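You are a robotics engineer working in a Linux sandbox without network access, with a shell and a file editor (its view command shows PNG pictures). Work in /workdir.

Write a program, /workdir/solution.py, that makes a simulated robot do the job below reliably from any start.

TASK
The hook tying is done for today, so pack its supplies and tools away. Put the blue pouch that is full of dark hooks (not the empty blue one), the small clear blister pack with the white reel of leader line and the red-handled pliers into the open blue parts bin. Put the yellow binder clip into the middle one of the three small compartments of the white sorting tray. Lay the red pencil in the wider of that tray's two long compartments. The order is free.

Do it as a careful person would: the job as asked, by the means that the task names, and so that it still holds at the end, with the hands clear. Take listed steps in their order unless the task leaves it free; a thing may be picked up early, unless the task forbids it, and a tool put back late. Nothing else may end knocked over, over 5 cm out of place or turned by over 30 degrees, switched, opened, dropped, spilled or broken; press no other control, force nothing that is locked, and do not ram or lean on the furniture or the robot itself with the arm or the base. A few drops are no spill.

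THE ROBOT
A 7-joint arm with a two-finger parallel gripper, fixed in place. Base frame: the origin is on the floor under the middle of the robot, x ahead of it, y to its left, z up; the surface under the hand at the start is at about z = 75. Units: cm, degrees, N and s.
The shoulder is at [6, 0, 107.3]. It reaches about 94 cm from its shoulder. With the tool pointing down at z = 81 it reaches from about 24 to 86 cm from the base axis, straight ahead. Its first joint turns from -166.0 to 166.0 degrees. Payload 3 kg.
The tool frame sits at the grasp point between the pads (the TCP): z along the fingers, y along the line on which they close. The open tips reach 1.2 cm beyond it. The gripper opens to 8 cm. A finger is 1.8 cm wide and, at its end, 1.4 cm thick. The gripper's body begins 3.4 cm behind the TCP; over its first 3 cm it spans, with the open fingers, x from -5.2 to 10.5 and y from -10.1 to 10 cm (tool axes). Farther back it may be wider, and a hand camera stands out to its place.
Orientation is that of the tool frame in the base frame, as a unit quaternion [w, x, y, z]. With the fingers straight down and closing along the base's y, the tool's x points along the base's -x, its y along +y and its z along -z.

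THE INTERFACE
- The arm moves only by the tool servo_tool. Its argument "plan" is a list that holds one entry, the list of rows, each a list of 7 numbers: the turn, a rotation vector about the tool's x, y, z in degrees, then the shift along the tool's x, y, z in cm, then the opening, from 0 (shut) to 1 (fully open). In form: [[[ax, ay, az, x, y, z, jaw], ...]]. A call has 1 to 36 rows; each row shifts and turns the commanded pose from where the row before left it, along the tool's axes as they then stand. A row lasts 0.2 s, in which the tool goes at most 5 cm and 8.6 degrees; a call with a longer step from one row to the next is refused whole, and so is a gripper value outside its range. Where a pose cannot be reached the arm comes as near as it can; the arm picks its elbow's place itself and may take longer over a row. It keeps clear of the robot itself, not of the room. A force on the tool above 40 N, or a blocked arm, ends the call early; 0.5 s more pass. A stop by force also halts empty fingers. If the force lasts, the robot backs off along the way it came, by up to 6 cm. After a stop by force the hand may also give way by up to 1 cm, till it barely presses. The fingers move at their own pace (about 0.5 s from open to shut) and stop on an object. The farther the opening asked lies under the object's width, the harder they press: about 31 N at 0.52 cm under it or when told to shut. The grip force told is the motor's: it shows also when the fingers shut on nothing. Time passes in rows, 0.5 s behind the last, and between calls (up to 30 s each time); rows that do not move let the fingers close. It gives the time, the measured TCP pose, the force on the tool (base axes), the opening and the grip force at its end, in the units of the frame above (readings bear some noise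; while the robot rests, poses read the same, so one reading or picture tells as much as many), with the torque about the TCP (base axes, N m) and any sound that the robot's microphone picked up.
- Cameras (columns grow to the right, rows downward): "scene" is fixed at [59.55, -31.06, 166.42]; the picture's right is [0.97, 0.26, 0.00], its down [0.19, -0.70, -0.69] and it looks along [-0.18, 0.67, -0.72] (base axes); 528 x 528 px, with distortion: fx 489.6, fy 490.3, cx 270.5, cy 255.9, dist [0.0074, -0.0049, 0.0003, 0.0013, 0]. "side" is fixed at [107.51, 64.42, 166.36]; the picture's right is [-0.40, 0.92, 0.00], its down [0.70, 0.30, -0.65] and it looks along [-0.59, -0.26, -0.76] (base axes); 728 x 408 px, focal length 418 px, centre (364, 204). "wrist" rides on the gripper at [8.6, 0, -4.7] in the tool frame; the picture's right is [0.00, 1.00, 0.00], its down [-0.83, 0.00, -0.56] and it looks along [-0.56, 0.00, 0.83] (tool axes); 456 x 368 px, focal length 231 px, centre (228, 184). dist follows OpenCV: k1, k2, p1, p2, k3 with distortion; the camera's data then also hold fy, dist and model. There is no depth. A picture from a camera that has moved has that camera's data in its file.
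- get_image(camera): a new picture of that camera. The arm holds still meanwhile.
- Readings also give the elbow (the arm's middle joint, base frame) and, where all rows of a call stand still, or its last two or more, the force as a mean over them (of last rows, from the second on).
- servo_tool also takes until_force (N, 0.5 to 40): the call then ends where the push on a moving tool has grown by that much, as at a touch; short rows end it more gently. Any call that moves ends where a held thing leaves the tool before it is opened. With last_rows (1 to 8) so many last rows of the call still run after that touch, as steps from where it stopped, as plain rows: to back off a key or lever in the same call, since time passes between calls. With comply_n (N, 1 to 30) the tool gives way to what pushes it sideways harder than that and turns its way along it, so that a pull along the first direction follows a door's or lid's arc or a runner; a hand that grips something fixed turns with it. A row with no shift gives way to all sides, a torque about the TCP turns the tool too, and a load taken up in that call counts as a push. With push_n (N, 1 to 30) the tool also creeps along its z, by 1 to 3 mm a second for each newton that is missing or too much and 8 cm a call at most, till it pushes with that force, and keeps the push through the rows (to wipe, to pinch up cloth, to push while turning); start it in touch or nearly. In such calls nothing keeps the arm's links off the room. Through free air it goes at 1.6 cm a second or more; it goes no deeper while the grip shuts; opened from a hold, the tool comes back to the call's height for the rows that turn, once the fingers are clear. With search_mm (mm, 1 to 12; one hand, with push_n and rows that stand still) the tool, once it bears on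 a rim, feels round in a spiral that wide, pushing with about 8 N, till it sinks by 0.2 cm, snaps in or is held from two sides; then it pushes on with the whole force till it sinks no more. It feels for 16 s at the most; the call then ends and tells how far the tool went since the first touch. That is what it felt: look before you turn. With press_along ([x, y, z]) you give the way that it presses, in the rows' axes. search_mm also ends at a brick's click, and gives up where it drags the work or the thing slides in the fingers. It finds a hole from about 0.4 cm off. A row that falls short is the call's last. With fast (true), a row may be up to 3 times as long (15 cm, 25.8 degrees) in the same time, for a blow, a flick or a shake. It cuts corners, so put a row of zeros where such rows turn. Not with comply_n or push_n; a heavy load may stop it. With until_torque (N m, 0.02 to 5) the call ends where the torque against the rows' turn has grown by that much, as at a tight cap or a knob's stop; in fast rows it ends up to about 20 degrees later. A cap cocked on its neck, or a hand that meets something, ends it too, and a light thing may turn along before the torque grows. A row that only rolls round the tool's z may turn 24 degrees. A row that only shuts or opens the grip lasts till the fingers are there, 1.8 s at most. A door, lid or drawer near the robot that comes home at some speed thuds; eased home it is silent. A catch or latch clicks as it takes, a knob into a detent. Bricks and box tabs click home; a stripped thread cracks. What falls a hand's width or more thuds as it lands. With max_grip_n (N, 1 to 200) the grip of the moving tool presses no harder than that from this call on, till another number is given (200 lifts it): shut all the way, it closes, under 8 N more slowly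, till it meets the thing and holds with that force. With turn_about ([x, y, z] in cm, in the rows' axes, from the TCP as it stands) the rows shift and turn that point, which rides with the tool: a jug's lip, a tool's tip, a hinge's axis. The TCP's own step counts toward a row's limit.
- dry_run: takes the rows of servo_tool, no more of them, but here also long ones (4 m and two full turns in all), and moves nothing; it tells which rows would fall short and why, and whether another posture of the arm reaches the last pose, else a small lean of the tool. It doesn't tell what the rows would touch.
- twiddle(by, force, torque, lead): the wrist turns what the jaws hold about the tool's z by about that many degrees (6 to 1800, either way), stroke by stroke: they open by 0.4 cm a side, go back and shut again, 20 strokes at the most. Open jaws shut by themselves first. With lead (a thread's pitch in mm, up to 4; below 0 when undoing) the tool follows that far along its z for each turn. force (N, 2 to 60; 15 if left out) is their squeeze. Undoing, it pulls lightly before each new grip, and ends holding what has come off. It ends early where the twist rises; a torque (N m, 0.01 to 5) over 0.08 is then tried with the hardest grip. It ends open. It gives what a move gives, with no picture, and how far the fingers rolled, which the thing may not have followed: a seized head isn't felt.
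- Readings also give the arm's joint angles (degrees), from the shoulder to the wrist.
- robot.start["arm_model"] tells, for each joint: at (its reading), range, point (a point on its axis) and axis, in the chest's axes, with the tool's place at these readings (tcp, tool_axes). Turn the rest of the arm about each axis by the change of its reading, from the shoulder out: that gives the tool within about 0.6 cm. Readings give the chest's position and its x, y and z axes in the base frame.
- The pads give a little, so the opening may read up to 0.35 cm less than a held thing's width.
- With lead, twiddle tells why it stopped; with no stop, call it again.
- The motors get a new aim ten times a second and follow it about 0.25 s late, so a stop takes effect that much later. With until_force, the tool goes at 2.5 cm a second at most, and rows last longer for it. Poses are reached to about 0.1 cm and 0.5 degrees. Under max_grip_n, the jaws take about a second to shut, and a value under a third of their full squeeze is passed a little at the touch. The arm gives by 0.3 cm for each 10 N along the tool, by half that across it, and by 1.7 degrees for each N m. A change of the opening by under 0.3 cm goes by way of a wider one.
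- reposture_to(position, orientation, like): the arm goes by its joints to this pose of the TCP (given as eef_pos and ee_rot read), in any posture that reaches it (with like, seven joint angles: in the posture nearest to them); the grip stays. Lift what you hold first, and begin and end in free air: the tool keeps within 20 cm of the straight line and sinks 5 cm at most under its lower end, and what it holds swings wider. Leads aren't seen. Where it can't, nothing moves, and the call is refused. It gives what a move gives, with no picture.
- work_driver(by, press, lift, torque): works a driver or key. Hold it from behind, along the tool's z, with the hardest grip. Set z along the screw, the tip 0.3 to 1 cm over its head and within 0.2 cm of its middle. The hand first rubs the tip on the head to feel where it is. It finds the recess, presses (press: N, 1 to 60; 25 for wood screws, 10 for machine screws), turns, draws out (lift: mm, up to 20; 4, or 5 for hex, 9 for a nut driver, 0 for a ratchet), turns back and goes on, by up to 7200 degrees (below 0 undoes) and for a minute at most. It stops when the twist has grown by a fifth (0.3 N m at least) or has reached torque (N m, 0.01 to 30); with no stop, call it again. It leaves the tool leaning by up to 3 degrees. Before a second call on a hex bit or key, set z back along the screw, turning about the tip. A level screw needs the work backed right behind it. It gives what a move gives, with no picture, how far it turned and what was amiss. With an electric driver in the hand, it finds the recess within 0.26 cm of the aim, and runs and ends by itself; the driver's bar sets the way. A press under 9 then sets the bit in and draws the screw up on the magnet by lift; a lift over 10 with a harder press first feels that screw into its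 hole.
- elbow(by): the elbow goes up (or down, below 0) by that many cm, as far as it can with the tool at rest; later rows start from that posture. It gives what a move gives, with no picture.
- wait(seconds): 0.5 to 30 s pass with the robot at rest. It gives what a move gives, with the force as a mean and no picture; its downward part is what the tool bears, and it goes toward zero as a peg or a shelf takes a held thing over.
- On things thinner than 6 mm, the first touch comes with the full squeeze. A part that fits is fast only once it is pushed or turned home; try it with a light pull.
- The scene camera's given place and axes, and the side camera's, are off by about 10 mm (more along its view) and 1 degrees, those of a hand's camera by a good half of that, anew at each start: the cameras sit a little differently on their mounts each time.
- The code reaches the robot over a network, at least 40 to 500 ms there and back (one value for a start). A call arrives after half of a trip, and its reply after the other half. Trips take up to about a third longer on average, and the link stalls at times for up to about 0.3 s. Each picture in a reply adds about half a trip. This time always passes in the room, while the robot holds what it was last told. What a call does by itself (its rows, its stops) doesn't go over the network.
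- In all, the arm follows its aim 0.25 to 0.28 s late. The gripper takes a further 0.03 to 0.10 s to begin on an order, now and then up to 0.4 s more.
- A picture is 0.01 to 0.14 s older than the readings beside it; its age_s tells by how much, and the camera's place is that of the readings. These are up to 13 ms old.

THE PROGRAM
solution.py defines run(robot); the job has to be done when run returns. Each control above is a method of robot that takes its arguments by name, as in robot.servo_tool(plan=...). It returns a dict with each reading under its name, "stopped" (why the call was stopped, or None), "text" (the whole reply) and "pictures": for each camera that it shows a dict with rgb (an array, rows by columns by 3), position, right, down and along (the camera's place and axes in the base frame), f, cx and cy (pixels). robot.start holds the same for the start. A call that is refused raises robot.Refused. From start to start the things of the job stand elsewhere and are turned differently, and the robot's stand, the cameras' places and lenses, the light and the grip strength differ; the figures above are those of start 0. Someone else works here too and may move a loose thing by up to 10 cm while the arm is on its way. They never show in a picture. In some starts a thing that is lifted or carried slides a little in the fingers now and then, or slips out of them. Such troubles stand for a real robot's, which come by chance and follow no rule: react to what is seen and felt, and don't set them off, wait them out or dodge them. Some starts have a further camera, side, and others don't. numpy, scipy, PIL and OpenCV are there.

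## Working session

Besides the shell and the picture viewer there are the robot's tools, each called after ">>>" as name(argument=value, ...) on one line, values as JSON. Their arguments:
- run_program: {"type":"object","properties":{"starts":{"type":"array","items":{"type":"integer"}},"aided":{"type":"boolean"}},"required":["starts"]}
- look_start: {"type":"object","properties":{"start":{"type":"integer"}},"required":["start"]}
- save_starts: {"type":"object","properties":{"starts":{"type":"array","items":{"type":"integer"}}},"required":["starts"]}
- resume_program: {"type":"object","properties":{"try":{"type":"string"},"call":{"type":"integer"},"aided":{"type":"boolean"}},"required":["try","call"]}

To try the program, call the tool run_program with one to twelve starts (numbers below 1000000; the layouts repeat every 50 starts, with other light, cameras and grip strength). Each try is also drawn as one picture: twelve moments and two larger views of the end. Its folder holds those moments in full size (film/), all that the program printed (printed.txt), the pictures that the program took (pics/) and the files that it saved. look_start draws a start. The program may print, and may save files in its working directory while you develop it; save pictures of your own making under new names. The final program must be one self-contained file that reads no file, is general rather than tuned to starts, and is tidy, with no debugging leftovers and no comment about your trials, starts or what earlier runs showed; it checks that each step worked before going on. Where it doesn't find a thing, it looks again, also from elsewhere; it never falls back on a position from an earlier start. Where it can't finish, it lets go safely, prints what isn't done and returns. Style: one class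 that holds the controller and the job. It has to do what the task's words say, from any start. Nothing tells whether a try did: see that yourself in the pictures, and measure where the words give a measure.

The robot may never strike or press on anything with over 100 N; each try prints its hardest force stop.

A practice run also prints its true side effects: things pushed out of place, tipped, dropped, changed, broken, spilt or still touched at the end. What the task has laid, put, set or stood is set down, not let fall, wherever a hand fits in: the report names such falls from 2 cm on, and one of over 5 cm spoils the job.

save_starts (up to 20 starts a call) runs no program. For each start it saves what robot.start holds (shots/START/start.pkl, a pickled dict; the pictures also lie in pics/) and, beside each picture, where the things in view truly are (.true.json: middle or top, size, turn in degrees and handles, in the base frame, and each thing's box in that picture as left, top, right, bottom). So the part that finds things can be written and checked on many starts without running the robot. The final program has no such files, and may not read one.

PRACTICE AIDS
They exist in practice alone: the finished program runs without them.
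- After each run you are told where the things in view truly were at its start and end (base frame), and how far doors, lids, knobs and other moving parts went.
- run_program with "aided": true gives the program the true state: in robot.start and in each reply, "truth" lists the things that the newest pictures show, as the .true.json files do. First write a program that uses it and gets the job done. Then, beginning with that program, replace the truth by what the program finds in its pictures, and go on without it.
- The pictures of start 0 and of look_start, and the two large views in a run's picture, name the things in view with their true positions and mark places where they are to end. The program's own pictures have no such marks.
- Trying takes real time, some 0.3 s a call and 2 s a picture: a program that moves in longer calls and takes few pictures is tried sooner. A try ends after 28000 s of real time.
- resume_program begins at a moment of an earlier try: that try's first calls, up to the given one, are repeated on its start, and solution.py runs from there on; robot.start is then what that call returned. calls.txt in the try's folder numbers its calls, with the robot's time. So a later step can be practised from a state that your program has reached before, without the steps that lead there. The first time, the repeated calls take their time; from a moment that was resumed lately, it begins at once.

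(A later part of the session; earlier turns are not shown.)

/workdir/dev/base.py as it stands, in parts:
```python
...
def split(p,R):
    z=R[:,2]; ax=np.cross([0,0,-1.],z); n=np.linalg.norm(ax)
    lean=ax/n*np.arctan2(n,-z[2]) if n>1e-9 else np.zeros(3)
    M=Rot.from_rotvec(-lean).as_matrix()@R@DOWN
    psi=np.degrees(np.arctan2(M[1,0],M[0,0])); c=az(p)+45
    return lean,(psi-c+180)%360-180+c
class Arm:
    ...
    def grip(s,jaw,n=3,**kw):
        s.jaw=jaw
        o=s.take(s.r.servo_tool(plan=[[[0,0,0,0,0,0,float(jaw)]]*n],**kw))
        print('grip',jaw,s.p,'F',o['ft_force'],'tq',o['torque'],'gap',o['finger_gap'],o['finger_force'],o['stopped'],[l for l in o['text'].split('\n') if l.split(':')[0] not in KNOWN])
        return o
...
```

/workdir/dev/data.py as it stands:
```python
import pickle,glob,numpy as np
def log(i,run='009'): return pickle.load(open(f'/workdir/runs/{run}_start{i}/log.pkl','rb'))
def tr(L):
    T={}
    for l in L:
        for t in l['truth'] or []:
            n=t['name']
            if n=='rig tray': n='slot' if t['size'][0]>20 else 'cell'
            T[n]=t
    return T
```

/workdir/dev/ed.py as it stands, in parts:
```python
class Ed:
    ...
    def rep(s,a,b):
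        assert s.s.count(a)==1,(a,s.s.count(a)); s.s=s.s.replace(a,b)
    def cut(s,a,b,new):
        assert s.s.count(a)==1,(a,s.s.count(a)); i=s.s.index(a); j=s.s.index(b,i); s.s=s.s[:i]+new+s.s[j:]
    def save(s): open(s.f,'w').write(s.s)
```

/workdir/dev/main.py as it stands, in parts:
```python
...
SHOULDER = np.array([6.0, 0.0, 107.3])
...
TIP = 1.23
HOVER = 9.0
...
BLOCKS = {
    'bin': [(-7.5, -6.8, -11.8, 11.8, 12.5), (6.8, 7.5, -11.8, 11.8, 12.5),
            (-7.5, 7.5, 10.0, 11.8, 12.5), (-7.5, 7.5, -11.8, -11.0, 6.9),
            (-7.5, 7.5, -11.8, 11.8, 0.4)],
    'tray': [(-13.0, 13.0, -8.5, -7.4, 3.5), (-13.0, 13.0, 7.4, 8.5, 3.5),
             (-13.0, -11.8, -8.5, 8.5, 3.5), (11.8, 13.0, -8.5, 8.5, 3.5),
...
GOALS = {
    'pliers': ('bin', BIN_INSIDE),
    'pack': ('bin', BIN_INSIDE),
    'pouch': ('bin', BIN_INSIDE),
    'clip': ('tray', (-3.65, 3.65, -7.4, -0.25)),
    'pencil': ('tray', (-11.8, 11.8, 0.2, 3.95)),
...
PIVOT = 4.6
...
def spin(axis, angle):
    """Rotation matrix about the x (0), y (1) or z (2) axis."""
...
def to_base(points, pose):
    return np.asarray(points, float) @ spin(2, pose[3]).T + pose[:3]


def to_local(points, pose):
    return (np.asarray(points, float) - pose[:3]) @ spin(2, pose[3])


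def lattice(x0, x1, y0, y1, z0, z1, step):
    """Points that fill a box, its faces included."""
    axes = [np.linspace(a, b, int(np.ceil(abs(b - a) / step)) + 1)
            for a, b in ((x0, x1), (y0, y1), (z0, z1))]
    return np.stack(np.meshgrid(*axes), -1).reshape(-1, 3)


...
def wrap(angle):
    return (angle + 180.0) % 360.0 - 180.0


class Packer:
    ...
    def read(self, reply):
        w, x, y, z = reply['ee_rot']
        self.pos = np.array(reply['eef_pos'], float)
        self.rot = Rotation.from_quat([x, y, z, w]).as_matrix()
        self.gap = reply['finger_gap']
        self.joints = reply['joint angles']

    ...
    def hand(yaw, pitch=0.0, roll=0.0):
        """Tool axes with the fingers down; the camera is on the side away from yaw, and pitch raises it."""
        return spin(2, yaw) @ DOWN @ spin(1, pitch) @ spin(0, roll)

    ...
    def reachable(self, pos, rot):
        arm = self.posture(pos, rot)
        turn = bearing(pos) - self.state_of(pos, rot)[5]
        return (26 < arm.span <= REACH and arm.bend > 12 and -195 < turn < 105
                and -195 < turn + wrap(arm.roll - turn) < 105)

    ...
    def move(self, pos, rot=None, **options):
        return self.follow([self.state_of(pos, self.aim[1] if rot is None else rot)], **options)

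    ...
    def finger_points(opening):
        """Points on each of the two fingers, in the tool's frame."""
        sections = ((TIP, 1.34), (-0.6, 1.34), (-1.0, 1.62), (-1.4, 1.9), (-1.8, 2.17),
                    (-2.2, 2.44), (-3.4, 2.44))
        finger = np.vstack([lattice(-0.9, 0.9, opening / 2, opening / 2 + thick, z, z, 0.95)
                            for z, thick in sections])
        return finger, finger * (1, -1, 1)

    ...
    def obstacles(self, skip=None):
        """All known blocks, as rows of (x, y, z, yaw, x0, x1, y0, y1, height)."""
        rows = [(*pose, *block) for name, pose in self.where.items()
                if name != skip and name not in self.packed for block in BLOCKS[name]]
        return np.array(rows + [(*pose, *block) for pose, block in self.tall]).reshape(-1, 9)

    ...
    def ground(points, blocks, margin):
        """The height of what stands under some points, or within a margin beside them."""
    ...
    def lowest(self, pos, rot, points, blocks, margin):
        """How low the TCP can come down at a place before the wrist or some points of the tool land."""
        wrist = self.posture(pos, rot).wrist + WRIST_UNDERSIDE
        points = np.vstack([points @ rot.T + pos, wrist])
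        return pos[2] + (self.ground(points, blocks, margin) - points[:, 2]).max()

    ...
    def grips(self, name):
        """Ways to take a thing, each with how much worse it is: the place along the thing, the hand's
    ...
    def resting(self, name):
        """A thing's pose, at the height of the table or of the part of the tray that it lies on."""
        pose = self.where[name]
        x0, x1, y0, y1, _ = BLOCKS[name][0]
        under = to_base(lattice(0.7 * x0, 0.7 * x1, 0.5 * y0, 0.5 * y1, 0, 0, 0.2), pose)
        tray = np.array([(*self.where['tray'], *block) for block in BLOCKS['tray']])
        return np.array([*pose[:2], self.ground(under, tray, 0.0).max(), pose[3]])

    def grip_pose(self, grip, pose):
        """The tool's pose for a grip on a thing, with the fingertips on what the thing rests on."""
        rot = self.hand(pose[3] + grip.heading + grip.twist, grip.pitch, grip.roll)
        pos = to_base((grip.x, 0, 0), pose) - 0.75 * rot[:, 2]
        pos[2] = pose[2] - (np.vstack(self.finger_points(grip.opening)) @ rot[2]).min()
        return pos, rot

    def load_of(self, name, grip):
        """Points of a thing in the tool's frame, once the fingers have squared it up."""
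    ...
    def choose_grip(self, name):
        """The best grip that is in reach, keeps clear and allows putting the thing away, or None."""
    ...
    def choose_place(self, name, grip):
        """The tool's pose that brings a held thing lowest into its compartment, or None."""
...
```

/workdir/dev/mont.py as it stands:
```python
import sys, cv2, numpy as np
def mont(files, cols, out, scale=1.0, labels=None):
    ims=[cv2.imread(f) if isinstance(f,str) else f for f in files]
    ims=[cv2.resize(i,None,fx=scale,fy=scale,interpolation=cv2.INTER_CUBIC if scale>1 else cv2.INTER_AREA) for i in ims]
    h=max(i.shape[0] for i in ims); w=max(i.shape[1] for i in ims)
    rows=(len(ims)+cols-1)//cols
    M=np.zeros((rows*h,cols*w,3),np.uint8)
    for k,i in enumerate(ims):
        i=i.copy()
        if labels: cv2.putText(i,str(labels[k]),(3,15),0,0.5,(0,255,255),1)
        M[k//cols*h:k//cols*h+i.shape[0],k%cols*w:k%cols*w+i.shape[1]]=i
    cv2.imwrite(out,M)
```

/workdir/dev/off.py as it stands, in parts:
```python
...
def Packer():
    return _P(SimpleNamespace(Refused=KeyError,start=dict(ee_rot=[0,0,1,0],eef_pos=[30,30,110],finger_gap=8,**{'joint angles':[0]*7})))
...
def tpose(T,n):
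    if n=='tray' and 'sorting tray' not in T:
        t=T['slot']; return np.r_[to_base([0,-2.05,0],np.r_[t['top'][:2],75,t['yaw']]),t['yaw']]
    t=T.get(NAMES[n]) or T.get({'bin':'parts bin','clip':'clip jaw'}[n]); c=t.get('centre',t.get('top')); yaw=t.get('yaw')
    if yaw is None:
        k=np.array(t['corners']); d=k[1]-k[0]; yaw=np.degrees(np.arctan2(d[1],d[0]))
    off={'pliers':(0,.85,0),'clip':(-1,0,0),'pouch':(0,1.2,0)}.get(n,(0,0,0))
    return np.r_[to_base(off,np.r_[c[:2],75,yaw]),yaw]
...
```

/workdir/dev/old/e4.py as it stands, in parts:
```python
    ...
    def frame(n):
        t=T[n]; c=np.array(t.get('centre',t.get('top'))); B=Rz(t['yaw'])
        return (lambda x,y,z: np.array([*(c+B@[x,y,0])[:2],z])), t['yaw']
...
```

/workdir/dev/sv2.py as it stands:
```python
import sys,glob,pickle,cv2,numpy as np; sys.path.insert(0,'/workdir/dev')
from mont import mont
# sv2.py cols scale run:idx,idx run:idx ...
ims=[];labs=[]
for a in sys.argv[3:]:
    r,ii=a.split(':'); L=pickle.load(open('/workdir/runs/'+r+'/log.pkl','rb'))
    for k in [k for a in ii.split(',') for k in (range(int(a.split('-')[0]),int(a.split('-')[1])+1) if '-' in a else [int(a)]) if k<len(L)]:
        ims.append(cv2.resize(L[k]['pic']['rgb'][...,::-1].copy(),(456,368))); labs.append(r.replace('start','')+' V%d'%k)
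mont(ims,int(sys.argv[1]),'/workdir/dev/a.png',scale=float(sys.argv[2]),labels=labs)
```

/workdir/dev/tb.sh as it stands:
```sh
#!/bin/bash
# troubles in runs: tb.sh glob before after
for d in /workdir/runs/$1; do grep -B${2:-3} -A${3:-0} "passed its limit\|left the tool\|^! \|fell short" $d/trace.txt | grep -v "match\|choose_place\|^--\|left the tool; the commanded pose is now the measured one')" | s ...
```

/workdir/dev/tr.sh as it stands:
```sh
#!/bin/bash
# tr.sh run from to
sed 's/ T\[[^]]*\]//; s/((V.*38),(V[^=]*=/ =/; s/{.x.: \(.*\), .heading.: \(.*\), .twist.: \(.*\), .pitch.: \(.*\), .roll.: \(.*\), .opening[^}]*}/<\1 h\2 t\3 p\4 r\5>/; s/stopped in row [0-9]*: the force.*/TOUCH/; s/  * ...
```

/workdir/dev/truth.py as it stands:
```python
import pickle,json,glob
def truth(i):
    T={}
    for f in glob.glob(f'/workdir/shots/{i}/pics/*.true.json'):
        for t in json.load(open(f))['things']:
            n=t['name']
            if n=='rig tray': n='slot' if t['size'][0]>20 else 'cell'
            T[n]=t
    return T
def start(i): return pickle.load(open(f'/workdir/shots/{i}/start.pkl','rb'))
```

```bash
cd /workdir; for s in 17 31; do echo "== $s"; W=140 dev/tr.sh 025_start$s | sed 's/ q\[[^]]*\]//' | awk '/> find\(pliers/{f=1} /> deliver\(pliers/{f=0} f' | grep -v "^find\|> find\|> choose_grip\|> recover\|choose_place\|find = \|bin,V\|elbow" | cut -c1-110; done; for s in 17 31 20 30 32 33; do echo "== $s"; W=140 dev/tr.sh 025_start$s | awk '/> pick\(pouch/{f=1} /> lies_in_place\(pouch/{f=0} f' | grep -o " g[0-9.]*\|left the tool\|> pick(pouch.*" | tr '\n' ' '; echo; done; dev/tb.sh "025*" 0 0 | grep "!"
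```

```text
== 17
 #34 t86 p[43.83, 40.87, 92.15] g7.98 F[0.0, -0.4, 0.4] 
 match(pliers,V16,[ 39.53 42.19 75. 238. ],14) = (0.91,[ 39.56 42.27 75. 237.05])
> drag_free(pliers)
 #36 t91 p[42.3, 46.49, 85.36] g0.01 F[-0.2, -0.1, -0.1] 
 #37 t93 p[42.37, 46.61, 79.71] g0.01 F[-0.1, -1.2, 0.5] 
 #38 t96 p[42.29, 46.56, 77.37] g0.01 F[-0.1, -0.4, 0.3] TOUCH
 #39 t98 p[42.3, 46.57, 77.36] g0.01 F[-0.8, -1.2, 5.1] 
 #40 t103 p[38.02, 46.71, 77.43] g0.01 F[5.4, 0.9, 6.1] 
 #41 t105 p[37.83, 46.6, 79.19] g0.01 F[0.2, 0.3, -0.5] 
 #42 t106 p[37.84, 46.6, 79.18] g1.20 F[-0.9, 0.0, -0.2] 
 #43 t109 p[37.74, 46.71, 85.23] g1.20 F[0.0, -0.9, -0.4] 
 #44 t112 p[59.05, 35.03, 102.15] g7.98 F[-0.9, 0.1, 0.6] 
 #46 t115 p[41.71, 42.47, 92.12] g7.98 F[0.5, -0.3, 0.3] 
 match(pliers,V18,[ 37.31 42.27 75. 237.05],14) = (0.80,[ 38.94 42.68 75. 254.23])
> drag_free(pliers)
 #48 t122 p[40.74, 38.68, 85.31] g0.00 F[0.0, 0.3, 0.1] 
 #49 t124 p[40.68, 38.66, 79.59] g0.00 F[0.1, -0.2, -0.2] 
 #50 t127 p[40.81, 38.69, 77.56] g0.00 F[0.2, -0.4, 1.6] TOUCH
 #51 t129 p[40.79, 38.71, 77.51] g0.00 F[-0.1, -0.5, 4.6] 
 #52 t131 p[39.66, 38.76, 77.69] g0.00 F[-1.5, -0.4, 3.0] TOUCH
 #53 t133 p[39.78, 38.7, 79.33] g0.00 F[0.1, -0.7, -0.8] 
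 #54 t135 p[39.78, 38.71, 79.32] g1.19 F[0.0, 0.0, 0.1] 
 #55 t137 p[39.74, 38.72, 85.4] g1.19 F[0.6, 0.6, 0.7] 
 #56 t140 p[57.97, 32.09, 102.03] g8.00 F[-0.2, 0.8, 0.0] 
 #58 t143 p[41.85, 40.38, 92.02] g8.00 F[0.7, -0.3, 0.9] 
 match(pliers,V20,[ 37.94 42.68 75. 254.23],14) = (0.75,[ 38.57 42.62 75. 249.44])
> drag_free(pliers)
 #60 t150 p[40.1, 38.35, 85.0] g0.00 F[0.0, -0.1, 0.8] 
 #61 t152 p[40.18, 38.36, 79.27] g0.00 F[-0.8, -0.8, -0.2] 
 #62 t156 p[40.18, 38.29, 76.27] g0.00 F[0.0, 0.2, -0.6] TOUCH
 #63 t158 p[40.18, 38.29, 76.26] g0.00 F[-0.5, -1.7, 4.8] 
 #64 t161 p[38.27, 38.2, 76.23] g0.00 F[3.3, -0.6, 3.1] 
 #65 t162 p[38.31, 38.27, 78.16] g0.00 F[0.3, -0.4, -0.4] 
 #66 t164 p[38.32, 38.27, 78.16] g1.22 F[-0.3, 0.7, 0.4] 
 #67 t166 p[38.22, 38.31, 84.11] g1.22 F[1.0, 0.5, -0.1] 
 #68 t169 p[57.99, 32.13, 102.36] g7.99 F[0.3, 0.4, 1.6] 
 #70 t172 p[41.68, 40.33, 92.32] g7.99 F[-0.7, -1.1, -0.3] 
 match(pliers,V22,[ 37.57 42.62 75. 249.44],14) = (0.88,[ 37.71 42.65 75. 242.8 ])
choose_grip = <-1.5 h0 t0 p0 r0>
> pick(pliers,<-1.5 h0 t0 p0 r0>)
 #72 t184 p[38.89, 43.52, 86.82] g7.99 F[-0.8, -0.4, 0.8] 
 #73 t186 p[38.47, 43.96, 85.11] g7.99 F[-0.1, -0.6, -0.1] 
 #75 t188 p[38.58, 44.05, 79.65] g7.99 F[-0.7, 0.1, 0.2] 
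 #77 t191 p[38.62, 44.07, 77.29] g7.99 F[-0.4, 1.1, 0.4] 
 #78 t194 p[38.6, 43.97, 76.33] g7.99 F[0.3, 0.0, 0.8] 
 #79 t195 p[38.58, 43.97, 76.54] g7.99 F[0.7, -0.2, -0.1] 
 #80 t197 p[38.55, 43.98, 76.58] g5.21 F[-0.1, -0.4, 2.9] 
 #81 t199 p[38.56, 43.95, 78.46] g5.21 F[0.5, -0.4, -2.2] 
== 31
 #32 t74 p[55.46, 35.88, 92.44] g8.02 F[-1.2, -0.3, -0.4] 
 match(pliers,V16,[ 51.98 38.54 75. 203. ],14) = (0.89,[ 51.85 38.43 75. 205.8 ])
> drag_free(pliers)
 #34 t78 p[56.03, 40.74, 85.58] g0.00 F[0.2, 0.1, 0.3] 
 #35 t80 p[56.05, 40.79, 79.84] g0.00 F[0.2, -0.2, -0.5] 
 #36 t83 p[56.16, 40.88, 77.64] g0.00 F[-0.4, -0.4, 1.1] TOUCH
 #37 t84 p[56.25, 40.83, 77.62] g0.00 F[-1.3, -1.7, 4.7] 
 #38 t89 p[52.03, 42.36, 77.66] g0.00 F[4.8, 0.0, 4.6] 
 #39 t90 p[52.06, 42.37, 79.4] g0.00 F[0.5, 0.7, -0.1] 
 #40 t92 p[52.06, 42.37, 79.4] g1.22 F[0.0, 0.6, -0.2] 
 #41 t94 p[52.07, 42.44, 85.35] g1.22 F[0.0, 0.5, 0.0] 
 #42 t97 p[71.17, 24.97, 102.18] g8.03 F[1.0, 0.1, -0.1] 
 #44 t101 p[53.34, 36.3, 92.17] g8.03 F[1.1, -1.1, -0.4] 
 match(pliers,V18,[ 49.74 39.2 75. 205.8 ],14) = (0.74,[ 50.91 38.19 75. 226.01])
> drag_free(pliers)
 #46 t108 p[54.64, 41.93, 85.25] g0.00 F[-0.1, 0.9, -0.6] 
 #47 t110 p[54.56, 41.8, 79.56] g0.00 F[0.0, -0.3, -0.4] 
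 #48 t113 p[54.7, 41.92, 76.31] g0.00 F[-0.1, 0.3, 0.6] 
 #49 t118 p[50.42, 40.31, 76.29] g0.00 F[1.1, -0.5, 0.3] 
 #50 t119 p[50.42, 40.45, 78.19] g0.00 F[0.7, 0.0, -0.3] 
 #51 t121 p[50.42, 40.46, 78.19] g1.19 F[-1.1, -0.7, 0.3] 
 #52 t122 p[50.39, 40.33, 84.16] g1.19 F[0.0, -0.1, -0.6] 
 #53 t125 p[69.97, 24.09, 102.02] g7.98 F[-1.0, -0.3, -0.5] 
 #55 t128 p[51.21, 33.47, 92.02] g7.98 F[-0.1, -0.3, 0.2] 
 match(pliers,V20,[ 48.79 37.42 75. 226.01],14) = (0.76,[ 50.15 38.23 75. 237.58])
> drag_free(pliers)
 #57 t134 p[53.1, 42.66, 85.08] g0.00 F[0.2, 0.1, -0.3] 
 #58 t136 p[52.77, 42.3, 79.7] g0.00 F[0.2, 0.0, 0.0] 
 #59 t139 p[52.8, 42.54, 76.57] g0.00 F[-0.3, -0.1, 0.5] 
 #60 t143 p[49.14, 39.53, 76.6] g0.00 F[1.6, 0.0, 1.4] 
 #61 t145 p[49.22, 39.44, 78.56] g0.00 F[-0.2, 0.0, 0.2] 
 #62 t146 p[49.26, 39.43, 78.57] g1.20 F[0.3, 0.0, -0.2] 
 #63 t148 p[49.32, 39.46, 84.55] g1.20 F[-1.0, 0.1, -0.4] 
 #64 t151 p[70.99, 24.72, 102.42] g8.03 F[1.1, 0.3, -0.6] 
 #66 t154 p[51.72, 33.79, 92.32] g8.03 F[0.0, -0.5, -0.8] 
 match(pliers,V22,[ 48.42 36.78 75. 237.58],14) = (0.76,[ 49.85 38.13 75. 244.04])
> drag_free(pliers)
 #68 t162 p[51.85, 42.6, 85.58] g0.00 F[0.1, 0.1, -0.3] 
 #69 t164 p[51.87, 42.53, 79.85] g0.00 F[-0.8, 0.0, 0.5] 
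 #70 t167 p[51.91, 42.57, 76.64] g0.00 F[0.3, -0.5, 0.1] 
 #71 t171 p[48.49, 39.7, 76.61] g0.00 F[0.6, 0.5, 0.3] 
 #72 t173 p[48.45, 39.68, 78.61] g0.00 F[-0.3, 0.1, -0.6] 
 #73 t174 p[48.46, 39.68, 78.6] g1.19 F[-0.7, 0.1, 0.0] 
 #74 t176 p[48.52, 39.65, 84.6] g1.19 F[0.2, -0.2, 0.3] 
 #75 t179 p[70.82, 24.8, 102.29] g8.00 F[-0.2, 0.4, 0.2] 
 #77 t182 p[51.39, 33.68, 92.49] g8.00 F[-0.5, -0.2, -0.9] 
 match(pliers,V24,[ 48.13 36.68 75. 244.04],14) = (0.76,[ 49.17 37.99 75. 246.27])
> drag_free(pliers)
 #79 t190 p[51.05, 42.49, 85.55] g0.00 F[1.4, 0.1, 0.2] 
 #80 t192 p[51.08, 42.63, 79.86] g0.00 F[0.3, 0.7, 0.1] 
 #81 t196 p[51.06, 42.49, 76.53] g0.00 F[0.2, 0.6, -0.4] 
 #82 t200 p[47.65, 39.69, 76.54] g0.00 F[0.8, -0.3, -0.2] 
 #83 t201 p[47.56, 39.66, 78.55] g0.00 F[0.0, -0.1, -0.5] 
 #84 t203 p[47.56, 39.67, 78.53] g1.21 F[-0.1, 0.7, -0.2] 
 #85 t205 p[47.65, 39.77, 84.51] g1.21 F[0.0, 0.9, -0.6] 
 #86 t208 p[70.98, 24.92, 102.63] g8.01 F[0.5, 0.3, -0.3] 
 #88 t211 p[50.74, 33.67, 92.64] g8.01 F[0.0, 0.0, 0.5] 
 match(pliers,V26,[ 47.45 36.55 75. 246.27],14) = (0.77,[ 48.51 37.58 75. 252.07])
> drag_free(pliers)
 #90 t218 p[50.02, 42.37, 85.4] g0.00 F[0.1, 0.0, -0.1] 
 #91 t220 p[49.91, 42.35, 79.86] g0.00 F[0.5, 0.2, -0.2] 
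 #92 t223 p[49.82, 42.17, 76.54] g0.00 F[0.3, 0.5, -0.2] 
 #93 t228 p[47.63, 38.55, 76.54] g0.00 F[0.6, 0.3, 0.5] 
 #94 t229 p[47.62, 38.5, 78.49] g0.00 F[-0.3, -0.5, 0.3] 
 #95 t231 p[47.61, 38.5, 78.49] g1.20 F[-0.1, -0.4, -0.1] 
 #96 t233 p[47.61, 38.37, 84.33] g1.20 F[1.0, 0.4, -0.3] 
 #97 t236 p[70.61, 24.89, 102.45] g7.99 F[0.1, -0.5, 0.2] 
> lies_in_place(pliers)
 #99 t237 p[71.09, 24.63, 100.13] g7.99 F[0.5, -0.3, -0.6] 
 shows_inside(pliers,V28) = False
 #101 t242 p[68.47, 28.41, 100.47] g7.99 F[0.4, -0.1, -0.3] 
 shows_inside(pliers,V29) = False
 #103 t246 p[65.68, 31.54, 100.06] g7.99 F[-0.4, 0.1, -0.6] 
 shows_inside(pliers,V30) = False
lies_in_place = False
 #105 t249 p[40.84, 53.57, 92.18] g7.99 F[0.2, 0.2, -0.1] 
 match(pack,V31,[43.11 49.96 75. 98. ],14) = (0.91,[43.16 49.91 75. 98.8 ])
choose_grip = <0 h90 t0 p0 r0>
> pick(pack,<0 h90 t0 p0 r0>)
 #107 t255 p[43.37, 49.75, 85.2] g7.99 F[-0.7, 0.6, 0.6] 
 #109 t257 p[43.44, 49.75, 79.72] g7.99 F[0.7, 0.6, 0.3] 
 #111 t259 p[43.29, 49.73, 77.33] g7.99 F[0.3, -0.3, 0.3] 
 #112 t261 p[43.37, 49.84, 76.48] g7.99 F[-0.4, 0.8, 0.5] 
 #113 t262 p[43.37, 49.84, 76.46] g5.51 F[0.4, 0.0, 0.1] 
 #114 t264 p[43.43, 49.8, 78.38] g5.51 F[-0.6, 0.0, 0.0] 
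> deliver(pack,<0 h90 t0 p0 r0>)
 #115 t270 p[69.31, 25.17, 93.57] g5.51 F[0.7, 0.2, -0.3] 
 #117 t277 p[69.39, 25.04, 80.56] g5.51 F[0.4, 0.7, -0.3] 
 #118 t278 p[69.39, 25.04, 80.58] g6.53 F[-0.4, -0.9, 0.0] 
 #119 t281 p[69.32, 25.23, 93.52] g6.53 F[-0.6, 0.0, -1.1] 
> lies_in_place(pack)
 #120 t283 p[67.97, 32.06, 100.05] g8.02 F[0.0, -0.1, 0.0] 
 shows_inside(pack,V35) = True
lies_in_place = True
 #122 t287 p[50.94, 64.56, 95.32] g8.02 F[0.3, 0.5, -0.1] 
 match(pouch,V36,[54.68 62.96 75. -0.07],14) = (0.94,[54.73 62.96 75. 0.01])
choose_grip = <0 h210 t0 p8 r0>
> pick(pouch,<0 h210 t0 p8 r0>)
 #124 t291 p[54.93, 62.88, 85.34] g8.02 F[0.0, -0.3, -0.1] 
 #126 t293 p[54.94, 62.71, 79.77] g8.02 F[0.6, 1.4, 0.4] 
 #128 t295 p[54.96, 62.92, 77.35] g8.02 F[-0.6, 0.3, -0.1] 
 #129 t297 p[54.98, 62.88, 77.21] g8.02 F[-0.3, 0.7, 3.1] TOUCH
 #130 t299 p[54.98, 62.82, 77.19] g8.02 F[0.1, 0.7, 3.3] 
 #131 t304 p[54.96, 62.85, 77.22] g2.37 F[0.2, 1.0, 5.0] 
 #132 t306 p[54.99, 62.92, 78.96] g1.77 F[-0.5, 1.0, -0.2] 
 #133 t308 p[54.95, 62.78, 85.03] g1.74 F[0.8, 0.9, -0.5] 
> deliver(pouch,<0 h210 t0 p8 r0>)
 #135 t315 p[69.98, 26.2, 95.36] g1.60 F[-0.2, -0.3, -0.9] 
 #137 t323 p[70.07, 26.2, 81.22] g1.44 F[-0.5, -0.8, 0.7] 
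 #138 t324 p[70.07, 26.2, 81.22] g5.44 F[-0.4, -0.5, 0.5] 
 #139 t327 p[70.08, 26.35, 95.21] g5.44 F[-0.4, 0.2, -0.1] 
> lies_in_place(pouch)
 #140 t330 p[68.13, 32.15, 99.76] g7.96 F[-0.1, 0.7, 1.5] 
 shows_inside(pouch,V41) = True
lies_in_place = True
 #142 t334 p[29.11, 56.42, 92.08] g7.96 F[0.5, 0.4, 0.0] 
 match(clip,V42,[ 28.61 51.96 75. 225. ],14) = (0.46,[ 28.73 51.77 75. 218.15])
 #144 t338 p[31.15, 51.49, 95.45] g7.96 F[-0.2, 0.5, -0.6] 
 match(clip,V43,[ 28.61 51.96 75. 225. ],14) = (0.84,[ 28.94 51.77 75. 215.39])
choose_grip = <0 h0 t0 p0 r0>
> pick(clip,<0 h0 t0 p0 r0>)
 #146 t341 p[29.22, 51.88, 85.13] g4.56 F[-0.6, -0.6, 0.1] 
 #148 t343 p[28.98, 51.97, 79.53] g4.56 F[-0.1, 0.8, -0.3] 
 #150 t345 p[29.09, 51.98, 77.13] g4.56 F[-0.4, 0.4, -0.6] 
 #151 t348 p[29.12, 51.92, 76.24] g4.56 F[0.3, -0.3, 1.2] TOUCH
 #152 t349 p[29.15, 51.94, 76.34] g4.56 F[0.1, 0.8, 0.3] 
 #153 t350 p[29.23, 51.87, 76.36] g2.41 F[0.6, -1.0, -0.9] 
 #154 t352 p[29.14, 51.94, 78.37] g2.41 F[0.2, 0.3, 0.9] 
> deliver(clip,<0 h0 t0 p0 r0>)
 #155 t356 p[8.34, 69.74, 84.46] g2.41 F[0.1, -0.9, 1.0] 
 #157 t361 p[8.46, 69.84, 76.89] g2.41 F[-1.1, 0.2, 0.6] 
 #158 t362 p[8.46, 69.84, 76.89] g3.02 F[-0.6, -0.2, 0.1] 
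 #159 t364 p[8.36, 69.67, 84.54] g3.02 F[0.0, -0.3, -0.6] 
> lies_in_place(clip)
 #160 t367 p[3.98, 72.78, 92.22] g8.01 F[0.1, -0.5, -0.2] 
 match(tray,V47,[ 9.17 67.26 75. 203.76],12) = (0.98,[ 9.58 67.51 75. 203.4 ])
 match(clip,V47,[ 9.58 67.51 75. 203.4 ],11,75.40) = (0.91,[ 8.45 70.54 75.4 109.78])
 shows_inside(clip,V47) = True
lies_in_place = True
 #162 t372 p[70.0, 47.65, 92.05] g8.01 F[-0.1, 0.1, 0.5] 
 match(pencil,V48,[ 73.73 45.54 75. 168. ],14) = (1.01,[ 73.56 45.55 75. 169. ])
choose_grip = <6 h0 t45 p0 r0>
> pick(pencil,<6 h0 t45 p0 r0>)
 #164 t380 p[67.96, 46.78, 85.21] g4.39 F[-0.2, 0.2, -0.5] 
 #166 t383 p[67.81, 46.73, 79.52] g4.39 F[-0.5, 0.0, -0.2] 
 #168 t385 p[67.9, 46.8, 77.23] g4.39 F[0.5, -0.2, -0.2] 
 #169 t387 p[67.84, 46.71, 76.29] g4.39 F[0.8, -1.1, 0.2] 
 #170 t388 p[67.84, 46.71, 76.3] g0.68 F[0.3, 0.1, -0.5] 
 #171 t390 p[67.91, 46.84, 78.19] g0.68 F[-0.3, -0.7, 0.8] 
> deliver(pencil,<6 h0 t45 p0 r0>)
 #172 t396 p[5.4, 63.4, 84.4] g0.68 F[0.8, -0.1, -1.2] 
 #174 t399 p[5.49, 63.42, 79.55] g0.68 F[0.2, -0.3, 0.0] 
 #175 t401 p[5.49, 63.42, 79.57] g1.82 F[-0.3, -0.2, 0.3] 
 #176 t402 p[5.52, 63.28, 84.54] g1.82 F[0.1, 0.3, 0.3] 
> lies_in_place(pencil)
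 #177 t405 p[6.58, 63.84, 92.12] g7.98 F[0.6, -0.5, -0.3] 
 match(tray,V52,[ 9.58 67.51 75. 203.4 ],12) = (0.99,[ 9.57 67.52 74.98 203.38])
 match(pencil,V52,[ 9.57 67.52 74.98 203.38],11,75.40) = (0.91,[10.83 65.78 75.4 23.97])
 shows_inside(pencil,V52) = True
lies_in_place = True
 #179 t409 p[44.54, 39.14, 92.39] g7.98 F[-0.3, 0.1, 0.2] 
 match(pliers,V53,[ 47.39 35.63 75. 252.07],14) = (0.76,[ 48.45 37.49 75. 253.03])
> drag_free(pliers)
 #181 t420 p[50.45, 33.34, 85.4] g0.00 F[0.4, -0.1, -0.1] 
 #182 t421 p[50.48, 33.34, 79.5] g0.00 F[0.7, 0.0, -0.3] 
 #183 t424 p[50.48, 33.36, 77.36] g0.00 F[0.5, -0.9, 1.3] TOUCH
 #184 t426 p[50.44, 33.42, 77.25] g0.00 F[-1.8, -4.0, 4.7] 
 #185 t428 p[50.77, 34.21, 77.4] g0.00 F[0.2, -0.4, 0.6] TOUCH
 #186 t429 p[50.82, 34.29, 79.28] g0.00 F[-0.3, -0.5, 0.1] 
 #187 t431 p[50.82, 34.29, 79.26] g1.18 F[0.7, 0.0, -0.7] 
 #188 t433 p[50.85, 34.24, 85.26] g1.18 F[0.3, -0.2, 0.5] 
 #189 t436 p[71.35, 24.86, 102.29] g7.96 F[-0.1, 0.2, -1.2] 
 #191 t439 p[52.15, 36.89, 92.4] g7.96 F[0.1, 0.6, 0.0] 
 match(pliers,V55,[ 48.84 39.71 75. 253.03],14) = (0.77,[ 48.35 38.17 75. 258.79])
choose_grip = <-0.3 h180 t0 p20 r0>
> pick(pliers,<-0.3 h180 t0 p20 r0>)
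 #193 t447 p[48.45, 38.8, 85.47] g7.96 F[-0.2, 0.1, 0.9] 
 #195 t450 p[48.44, 38.71, 79.86] g7.96 F[-0.9, 0.6, -0.2] 
 #197 t452 p[48.58, 38.76, 77.55] g7.96 F[0.1, -0.5, 1.0] 
 #198 t454 p[48.55, 38.78, 76.68] g7.96 F[0.4, -0.5, -0.2] 
 #199 t456 p[48.53, 38.8, 76.68] g5.03 F[-0.6, 0.4, 0.6] 
 #200 t457 p[48.47, 38.79, 78.72] g5.03 F[-0.5, 0.2, -1.7] 
== 17
> pick(pouch,<0 h195 t0 p16 r0>)  g7.96  g7.96  g7.97  g7.96  g7.93  g2.37  g1.85  g1.78  g1.69  g1.43  g5.43  g5.43 
== 31
> pick(pouch,<0 h210 t0 p8 r0>)  g8.02  g8.02  g8.02  g8.02  g8.02  g2.37  g1.77  g1.74  g1.60  g1.44  g5.44  g5.44 
== 20
> pick(pouch,<0 h195 t0 p16 r0>)  g8.00  g8.00  g8.00  g8.00  g7.99  g1.56  g1.34  g1.34  g1.33  g1.27  g5.31  g5.31 
== 30
> pick(pouch,<0 h0 t0 p0 r0>)  g8.03  g8.03  g8.03  g8.03  g8.03  g2.26  g1.59  g1.57  g1.15  g1.08  g5.07  g5.07 
== 32
> pick(pouch,<0 h30 t0 p0 r0>)  g7.99  g7.99  g7.99  g7.99  g7.99  g2.57  g2.18  g2.16  g2.13  g2.06  g6.06  g6.06 
== 33
> pick(pouch,<0 h30 t0 p0 r0>)  g8.01  g8.01  g8.01  g8.01  g8.02  g2.30  g2.17  g2.16  g2.16  g2.16  g6.16  g6.16 
17: ! pick RuntimeError('the pack did not stay in place')
20: ! pick RuntimeError('the pack did not stay in place')
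20: ! pick RuntimeError('no proper hold on the pencil')
33: ! pick RuntimeError('the pliers did not stay in place')
```

```bash
cd /workdir; cat > dev/ends.py <<'E'
import sys,glob,cv2; sys.path.insert(0,'/workdir/dev')
from mont import mont
ims=[];labs=[]
for d in sum([sorted(glob.glob('/workdir/runs/'+a)) for a in sys.argv[2:]],[]):
    im=cv2.imread(d+'/film.png')[600:,:640]
    on=im.max((0,2))>0; ims.append(cv2.resize(im[:,120:520],(400,400))); labs.append(d.split('/')[-1])
mont(ims,int(sys.argv[1]),'/workdir/dev/a.png',scale=1.0,labels=labs)
E
python dev/ends.py 3 "025*"
```

```text
(no output)
```

View /workdir/dev/a.png

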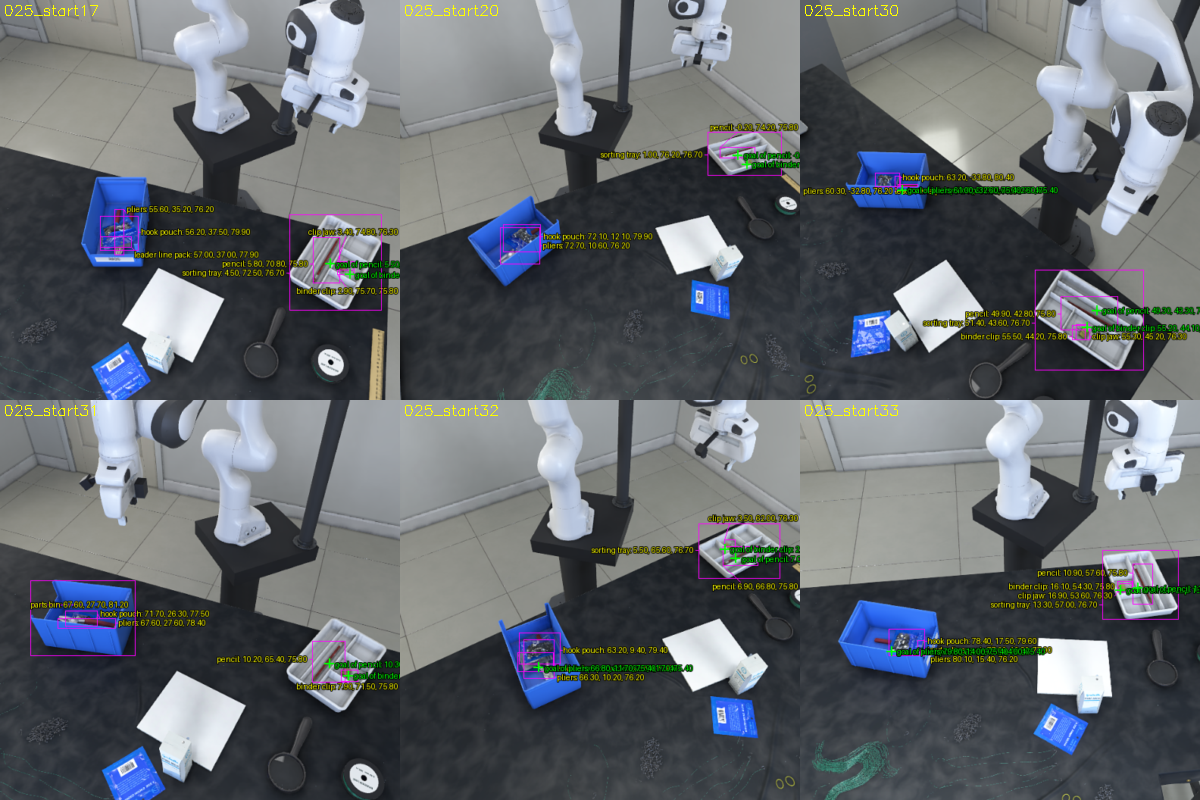

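```bash
cd /workdir/dev; export OMP_NUM_THREADS=1 OPENBLAS_NUM_THREADS=1; cat t8.py; cat ed.py; cat > t18.py <<'E'
from off import *
import re,collections
for d,n in [('025_start31','pliers'),('025_start17','pliers')]:
    L=pickle.load(open('../runs/'+d+'/log.pkl','rb'))
    T=open('../runs/'+d+'/trace.txt').read()
    for k in map(int,re.findall(r"match\(%s,V(\d+)"%n,T)):
        W=dict(L[k+1]['where']); P=Packer(); P.where={k:v.copy() for k,v in W.items()}
        tr=[t for t in L[k]['truth'] if t['name']=='pliers']
        p=tpose({'pliers':tr[0]},'pliers'); P.where[n]=p
        pose,blocks=P.resting(n),P.obstacles(n); print(d,k,to_local(p[:3],W['bin'])[:2],round(wrap(p[3]-W['bin'][3])),end=' ')
        for cost,g in P.grips(n):
            pos,rot=P.grip_pose(g,pose)
            if not(P.reachable(pos,rot) and P.reachable(pos+(0,0,HOVER),rot)): continue
            pts=np.vstack([P.body+(0,0,.4),*P.finger_points(g.opening)])
            if not P.lowest(pos,rot,pts,blocks,.5)<pos[2]+.3: continue
            q=to_local(P.load_of(n,g)@rot.T+pos,W['bin']); ov=np.minimum(7.5-abs(q[:,0]),11.8-abs(q[:,1])).max()
            print((g.x,g.twist,g.pitch,round(ov,1)),end='')
        print()
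E
python t18.py | cut -c1-200; grep -A1 "g5.2" ../runs/025_start17/trace.txt | head -4 | cut -c1-130
```

```text
from off import *
from truth import truth
import time
rng=np.random.default_rng(int(sys.argv[1]))
stat={}
for it in range(int(sys.argv[2])):
    i=rng.choice([0,1,2,3,4,5,6,7,8,9,10,11,13,14,15,16]); T=truth(i); P=Packer()
    for n in ('bin','tray'): P.where[n]=tpose(T,n)
    n=rng.choice(['pliers','pack','clip','pencil']); c=GOALS[n][0]; src=tpose(T,n)
    x0,x1,y0,y1,h=BLOCKS[n][0]
    if n=='pliers': x1=8.6
    # slide from the source toward the container till the gap is g
    yaw=rng.uniform(0,360); g=rng.uniform(0.1,4); d=src[:3]-P.where[c][:3]; d=spin(2,rng.uniform(-25,25))@d/np.linalg.norm(d)
    blocks=P.obstacles()
    for r in np.arange(5,40,0.1):
        pose=np.r_[P.where[c][:3]+d*r,yaw]
        if P.ground(to_base(lattice(x0,x1,y0,y1,0,0,.4),pose),blocks,g).max()<75.1: break
    P.where[n]=pose; t0=time.time(); res=''
    for k in range(4):
        if P.choose_grip(n) is not None: res+='G'; break
        try: pos,rot,shift=P.choose_drag(n)
        except RuntimeError: res+='X'; break
        res+='d'; P.where[n][:3]+=shift
    stat.setdefault(n,[]).append((round(g,1),res))
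for n in stat: print(n,sorted(stat[n]))
class Ed:
    def __init__(s,f='/workdir/dev/main.py'): s.f=f; s.s=open(f).read()
    def rep(s,a,b):
        assert s.s.count(a)==1,(a,s.s.count(a)); s.s=s.s.replace(a,b)
    def cut(s,a,b,new):
        assert s.s.count(a)==1,(a,s.s.count(a)); i=s.s.index(a); j=s.s.index(b,i); s.s=s.s[:i]+new+s.s[j:]
    def save(s): open(s.f,'w').write(s.s)
025_start31 16 [ 0.23 18.84] 149 (-0.3, -30, -10, np.float64(1.7))(0.8, -30, -10, np.float64(2.1))(1.8, -30, -10, np.float64(2.4))
025_start31 18 [-0.15 20.23] 179 
025_start31 20 [-0.46 21.32] -167 (-1.5, 15, 20, np.float64(-4.0))(-1.5, 30, 10, np.float64(-2.0))(-1.5, 30, 20, np.float64(-2.0))(-0.3, 30, 10, np.float64(-2.6))(-0.3, 30, 20, np.float64(-2.6))(-2.8,
025_start31 22 [-0.92 21.62] -161 (-1.5, 0, 20, np.float64(-5.8))(-1.5, 15, 0, np.float64(-3.6))(-1.5, 15, 10, np.float64(-3.6))(-1.5, 15, 20, np.float64(-3.6))(-1.5, 30, 0, np.float64(-1.8))(-1.5, 30
025_start31 24 [-1.45 22.02] -157 (-1.5, 0, 10, np.float64(-5.6))(-1.5, 0, 20, np.float64(-5.6))(-1.5, 15, 0, np.float64(-3.5))(-1.5, 15, 10, np.float64(-3.5))(-1.5, 15, 20, np.float64(-3.5))(-1.5, -1
025_start31 26 [-2.21 22.53] -153 (-1.5, -30, 0, np.float64(-8.4))(-1.5, -30, -10, np.float64(-8.4))(-1.5, 0, 0, np.float64(-5.6))(-1.5, 0, 10, np.float64(-5.6))(-1.5, 0, 20, np.float64(-5.6))(-1.5, 0
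025_start31 53 [-2.35 22.57] -152 (-1.5, -30, 0, np.float64(-8.6))(-1.5, -30, -10, np.float64(-8.6))(-1.5, 0, 0, np.float64(-5.6))(-1.5, 0, 10, np.float64(-5.6))(-1.5, 0, 20, np.float64(-5.6))(-1.5, 0
025_start31 55 [-1.94 22.82] -145 (-1.5, 30, 0, np.float64(-2.2))(-1.5, 30, 10, np.float64(-2.2))(-1.5, 30, 20, np.float64(-2.2))(-1.5, 0, 0, np.float64(-5.0))(-1.5, 0, 10, np.float64(-5.0))(-1.5, 0, 
025_start17 16 [16.55  0.34] 84 
025_start17 18 [18.13  0.72] 112 (-1.5, -30, 0, np.float64(-7.6))(-1.5, -30, -10, np.float64(-7.6))(-1.5, 0, 0, np.float64(-6.2))(-1.5, 0, 10, np.float64(-6.2))(-1.5, 0, 20, np.float64(-6.2))(-1.5, 15
025_start17 20 [18.    0.84] 102 (-1.5, -15, 0, np.float64(-7.8))(-1.5, 0, 10, np.float64(-7.4))(-1.5, 0, 20, np.float64(-7.4))(-1.5, 15, 0, np.float64(-5.0))(-1.5, 15, 10, np.float64(-5.0))(-1.5, 15,
025_start17 22 [18.73  0.77] 94 (-1.5, 0, 0, np.float64(-8.4))(-1.5, 0, -10, np.float64(-8.4))(-1.5, -15, 0, np.float64(-7.4))(-1.5, -15, -10, np.float64(-7.4))(-1.5, -30, 0, np.float64(-5.8))(-1.5, 0
  #80 t197 p[38.55, 43.98, 76.58] g5.21 F[-0.1, -0.4, 2.9] T[0.03, -0.01, -0.02] q[43, 32, 8, 125, -11, 23, -180]  
  #81 t199 p[38.56, 43.95, 78.46] g5.21 F[0.5, -0.4, -2.2] T[-0.01, -0.02, 0.0] q[42, 29, 9, 126, -11, 25, -181]  
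> deliver(pliers,{'x': -1.5, 'heading': 0, 'twist': 0, 'pitch': 0, 'roll': 0, 'opening': 8.0})
--
```

```bash
cd /workdir; python dev/sv2.py 4 0.7 025_start31:16,18,20,55 025_start17:16,18,20,22
```

```text
(no output)
```

View /workdir/dev/a.png

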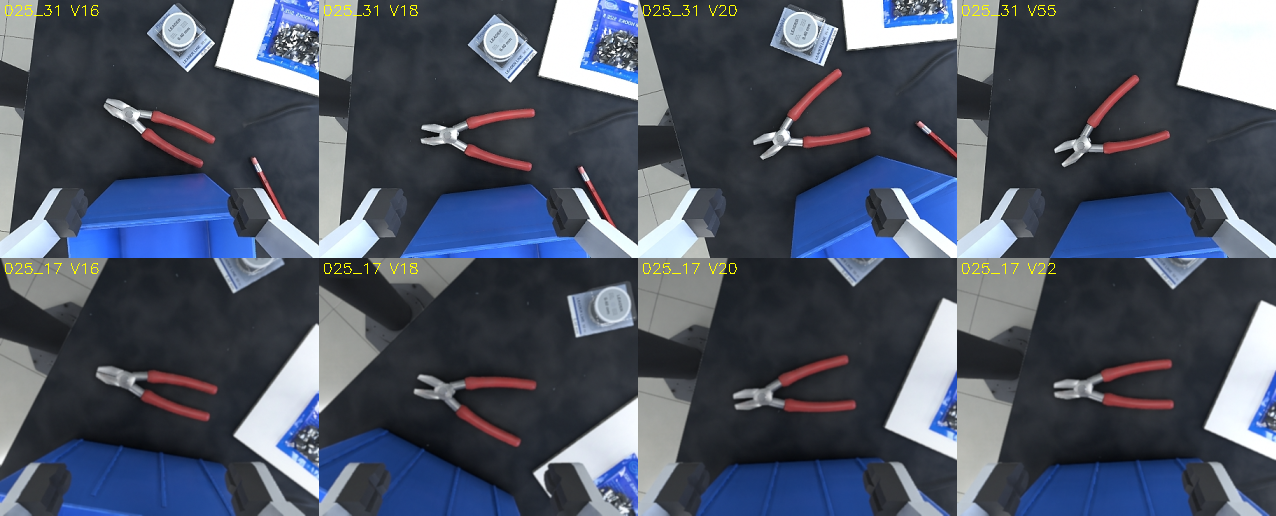

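```bash
cd /workdir/dev; export OMP_NUM_THREADS=1 OPENBLAS_NUM_THREADS=1; cat x2.py; cat > e16.py <<'E'
from ed import Ed
e=Ed()
e.cut("# Where the fingertips go to drag","# The match above",'''# Where the shut fingertips go to shift each thing: on top of it, or beside it.
TOP_SPOTS = {'pliers': [(4.0, 0)],
             'pack': list(itertools.product((-2, 0, 2), (-2, 0, 2))),
             'pouch': list(itertools.product((-3, 0, 3), (-3, 0, 3))),
             'clip': list(itertools.product((0,), (-0.8, 0, 0.8))),
             'pencil': list(itertools.product((-6, -3, 0, 3, 6), (-0.5, 0, 0.5)))}
SIDE_SPOTS = {'pliers': [(-5.5, 4.4), (-2.5, 4.3), (0.5, 4.0), (3.8, 3.0), (6.5, 2.7)],
              'pencil': [(x, 2.1) for x in (-6, -3, 0, 3, 6)]}
''')
e.cut("    def choose_drag(self, name):","    def choose_place(self",'''    def pushes(self, name):
        """Ways to shift a thing: a spot for the fingertips and their moves, each with how far it takes
        the thing's point there along. All are in the thing's frame."""
        moves = [spin(2, angle)[:, 0] * length for angle in range(0, 360, 15) for length in (1.5, 3.0, 5.0)]
        for spot in TOP_SPOTS[name]:
            yield np.array([*spot, 0.15]), [(move, move * (0.3 if name in SIDE_SPOTS else 0.8)) for move in moves]
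        for (x, y), side in itertools.product(SIDE_SPOTS.get(name, ()), (1, -1)):
            y += max(0.0, PIVOT - x) * np.tan(np.radians(self.swing)) * (name == 'pliers')
            yield np.array([x, side * y, 0.15]), [(move, move * (1 - 0.7 / np.linalg.norm(move))) for move in moves
                                                  if -side * move[1] > 0.85 * np.linalg.norm(move)]

    def choose_drag(self, name):
        """The tool's pose with the shut fingertips at a thing, and the shift that gives it most room."""
        pose, blocks = self.resting(name), self.obstacles(name)
        outline = np.vstack([lattice(*block[:4], 0, 0, 0.8) for block in BLOCKS[name]])
        gyration = (outline ** 2).sum(1).mean()
        across = lattice(0, 0, -10, 10, 0, 0, 1.0) if name in SIDE_SPOTS else outline
        points = np.vstack([self.body, *self.finger_points(0.0)])

        def crowding(spot, slide):
            turn = np.cross(spot, slide)[2] / (gyration + spot @ spot)
            after = np.r_[to_base(slide - np.cross((0, 0, turn), spot), pose), pose[3] + np.degrees(turn)]
            way = [to_base(outline, pose + part * (after - pose)) for part in (0.3, 0.6, 1.0)]
            room = np.vstack([way[-1][::4], to_base(across, after)[::1 + len(across) // 30]])
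            bumps = sum(np.maximum(self.ground(at, blocks, 0.0) - pose[2], 0).mean() for at in way)
            near = sum(np.maximum(self.ground(room, blocks, margin) - pose[2], 0).mean() for margin in range(8))
            return 10 * bumps + near + max(0.0, np.hypot(*(after[:3] - SHOULDER)[:2]) - 75)

        def clear(pos, rot):
            return (self.reachable(pos, rot)
                    and self.lowest(pos, rot, points, blocks, 0.4) < pos[2] + 0.4 * BLOCKS[name][0][4])

        options = []
        for spot, moves in self.pushes(name):
            hands = [self.hand(yaw, pitch) for pitch in (0, -15, 20, -25, 40) for yaw in range(0, 360, 20)]
            starts = [(to_base(spot, pose) - TIP * rot[:, 2] + (0, 0, 0.9 * abs(rot[2, 0])), rot) for rot in hands]
            starts = [(pos, rot) for pos, rot in starts if clear(pos, rot) and self.reachable(pos + (0, 0, HOVER), rot)]
            options += [(crowding(spot, slide), spin(2, pose[3]) @ move, starts) for move, slide in moves if starts]
        for _, shift, starts in sorted(options, key=lambda option: option[0]):
            for pos, rot in starts:
                if clear(pos + shift, rot):
                    return pos, rot, shift
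        raise RuntimeError(f'there is no room to get at the {name}')

''')
e.rep('''"""Presses lightly on a thing that leaves no room for a grip, and draws it a little way out."""''','''"""Pushes or draws a thing a little way out of a place that leaves no room for a grip."""''')
e.save()
E
python e16.py; cat > t19.py <<'E'
from off import *
from truth import truth
import time
rng=np.random.default_rng(int(sys.argv[1]))
stat={}
for it in range(int(sys.argv[2])):
    i=rng.choice([0,1,2,3,4,5,6,7,8,9,10,11,13,14,15,16]); T=truth(i); P=Packer()
    for n in ('bin','tray'): P.where[n]=tpose(T,n)
    n=rng.choice(sys.argv[3].split(',')); c=GOALS[n][0]; src=tpose(T,n)
    x0,x1,y0,y1,h=BLOCKS[n][0]
    if n=='pliers': x1=8.6
    yaw=rng.uniform(0,360); g=rng.uniform(0.1,5); d=src[:3]-P.where[c][:3]; d=spin(2,rng.uniform(-25,25))@d/np.linalg.norm(d)
    blocks=P.obstacles()
    for r in np.arange(5,40,0.1):
        pose=np.r_[P.where[c][:3]+d*r,yaw]
        if P.ground(to_base(lattice(x0,x1,y0,y1,0,0,.4),pose),blocks,g).max()<75.1: break
    P.where[n]=pose; t0=time.time(); res=''
    for k in range(5):
        if P.choose_grip(n) is not None: res+='G'; break
        try: pos,rot,shift=P.choose_drag(n)
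        except RuntimeError: res+='X'; break
        p=P.where[n]; tip=to_local(pos+TIP*rot[:,2],p); tip[2]=0; mv=shift@spin(2,p[3])
        side=n in SIDE_SPOTS and abs(tip[1])>1.5
        sl=mv*((1-.7/np.linalg.norm(mv)) if side else .3 if n in SIDE_SPOTS else .8)
        gy={'pliers':25,'pencil':25,'pack':10,'clip':2}[n]
        w=np.cross(tip,sl)[2]/(gy+tip@tip)
        P.where[n]=np.r_[to_base(sl-np.cross((0,0,w),tip),p),p[3]+np.degrees(w)]; res+='s' if side else 't'
    if res!='G': stat.setdefault(str(n),[]).append((round(g,1),res,round(time.time()-t0)))
for n in stat: print(n,sorted(stat[n]))
E
(timeout 550 python t19.py 1 60 pliers > o1.txt &  timeout 550 python t19.py 2 80 pack,clip,pencil > o2.txt; wait); cat o1.txt o2.txt
```

```text
TRACE_PRE += ['drag_free']; TRACE += ['choose_drag']
def MAIN(P):
    P.survey()
    for name in ('pliers', 'pack', 'clip', 'pencil', 'pouch'):
        try:
            out = []
            for k in range(2):
                P.find(name); a = P.where[name].copy(); orig = Packer.choose_drag
                d = spin(2, a[3] + (90 if name != 'pack' else 0) + 180 * k)[:, 0]
                fake = np.array([*(a[:3] - d * (BLOCKS[name][0][3] + 2.0)), np.degrees(np.arctan2(d[1], d[0]))])
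                P.tall.append((fake, (-1.5, 0.5, -12, 12, 3.5)))
                try:
                    if name == 'pouch' : break
                    s = P.choose_drag(name)[2]; P.drag_free(name)
                finally: P.tall.pop()
                P.recover(name); P.find(name); b = P.where[name]
                out.append('%s: asked %.1f got %.1f turn %.0f' % (name, s @ d, (b - a)[:3] @ d, wrap(b[3] - a[3])))
            print(out)
        except RuntimeError as e: print(name, e); P.recover(name)
        if name in ('pack', 'clip'):
            P.where[GOALS[name][0]][:2] += (3.0, -3.0)
        print(name, P.attempt(P.pack_away, name)); P.packed.add(name)
pliers [(0.2, 'ttsG', 9), (0.7, 'sG', 4), (1.1, 'sG', 4), (1.4, 'sG', 4), (3.5, 'tsG', 7)]
clip [(0.4, 'tG', 1), (0.4, 'tG', 2), (0.8, 'tG', 2), (1.0, 'tG', 2)]
pack [(2.4, 'tG', 3)]
```

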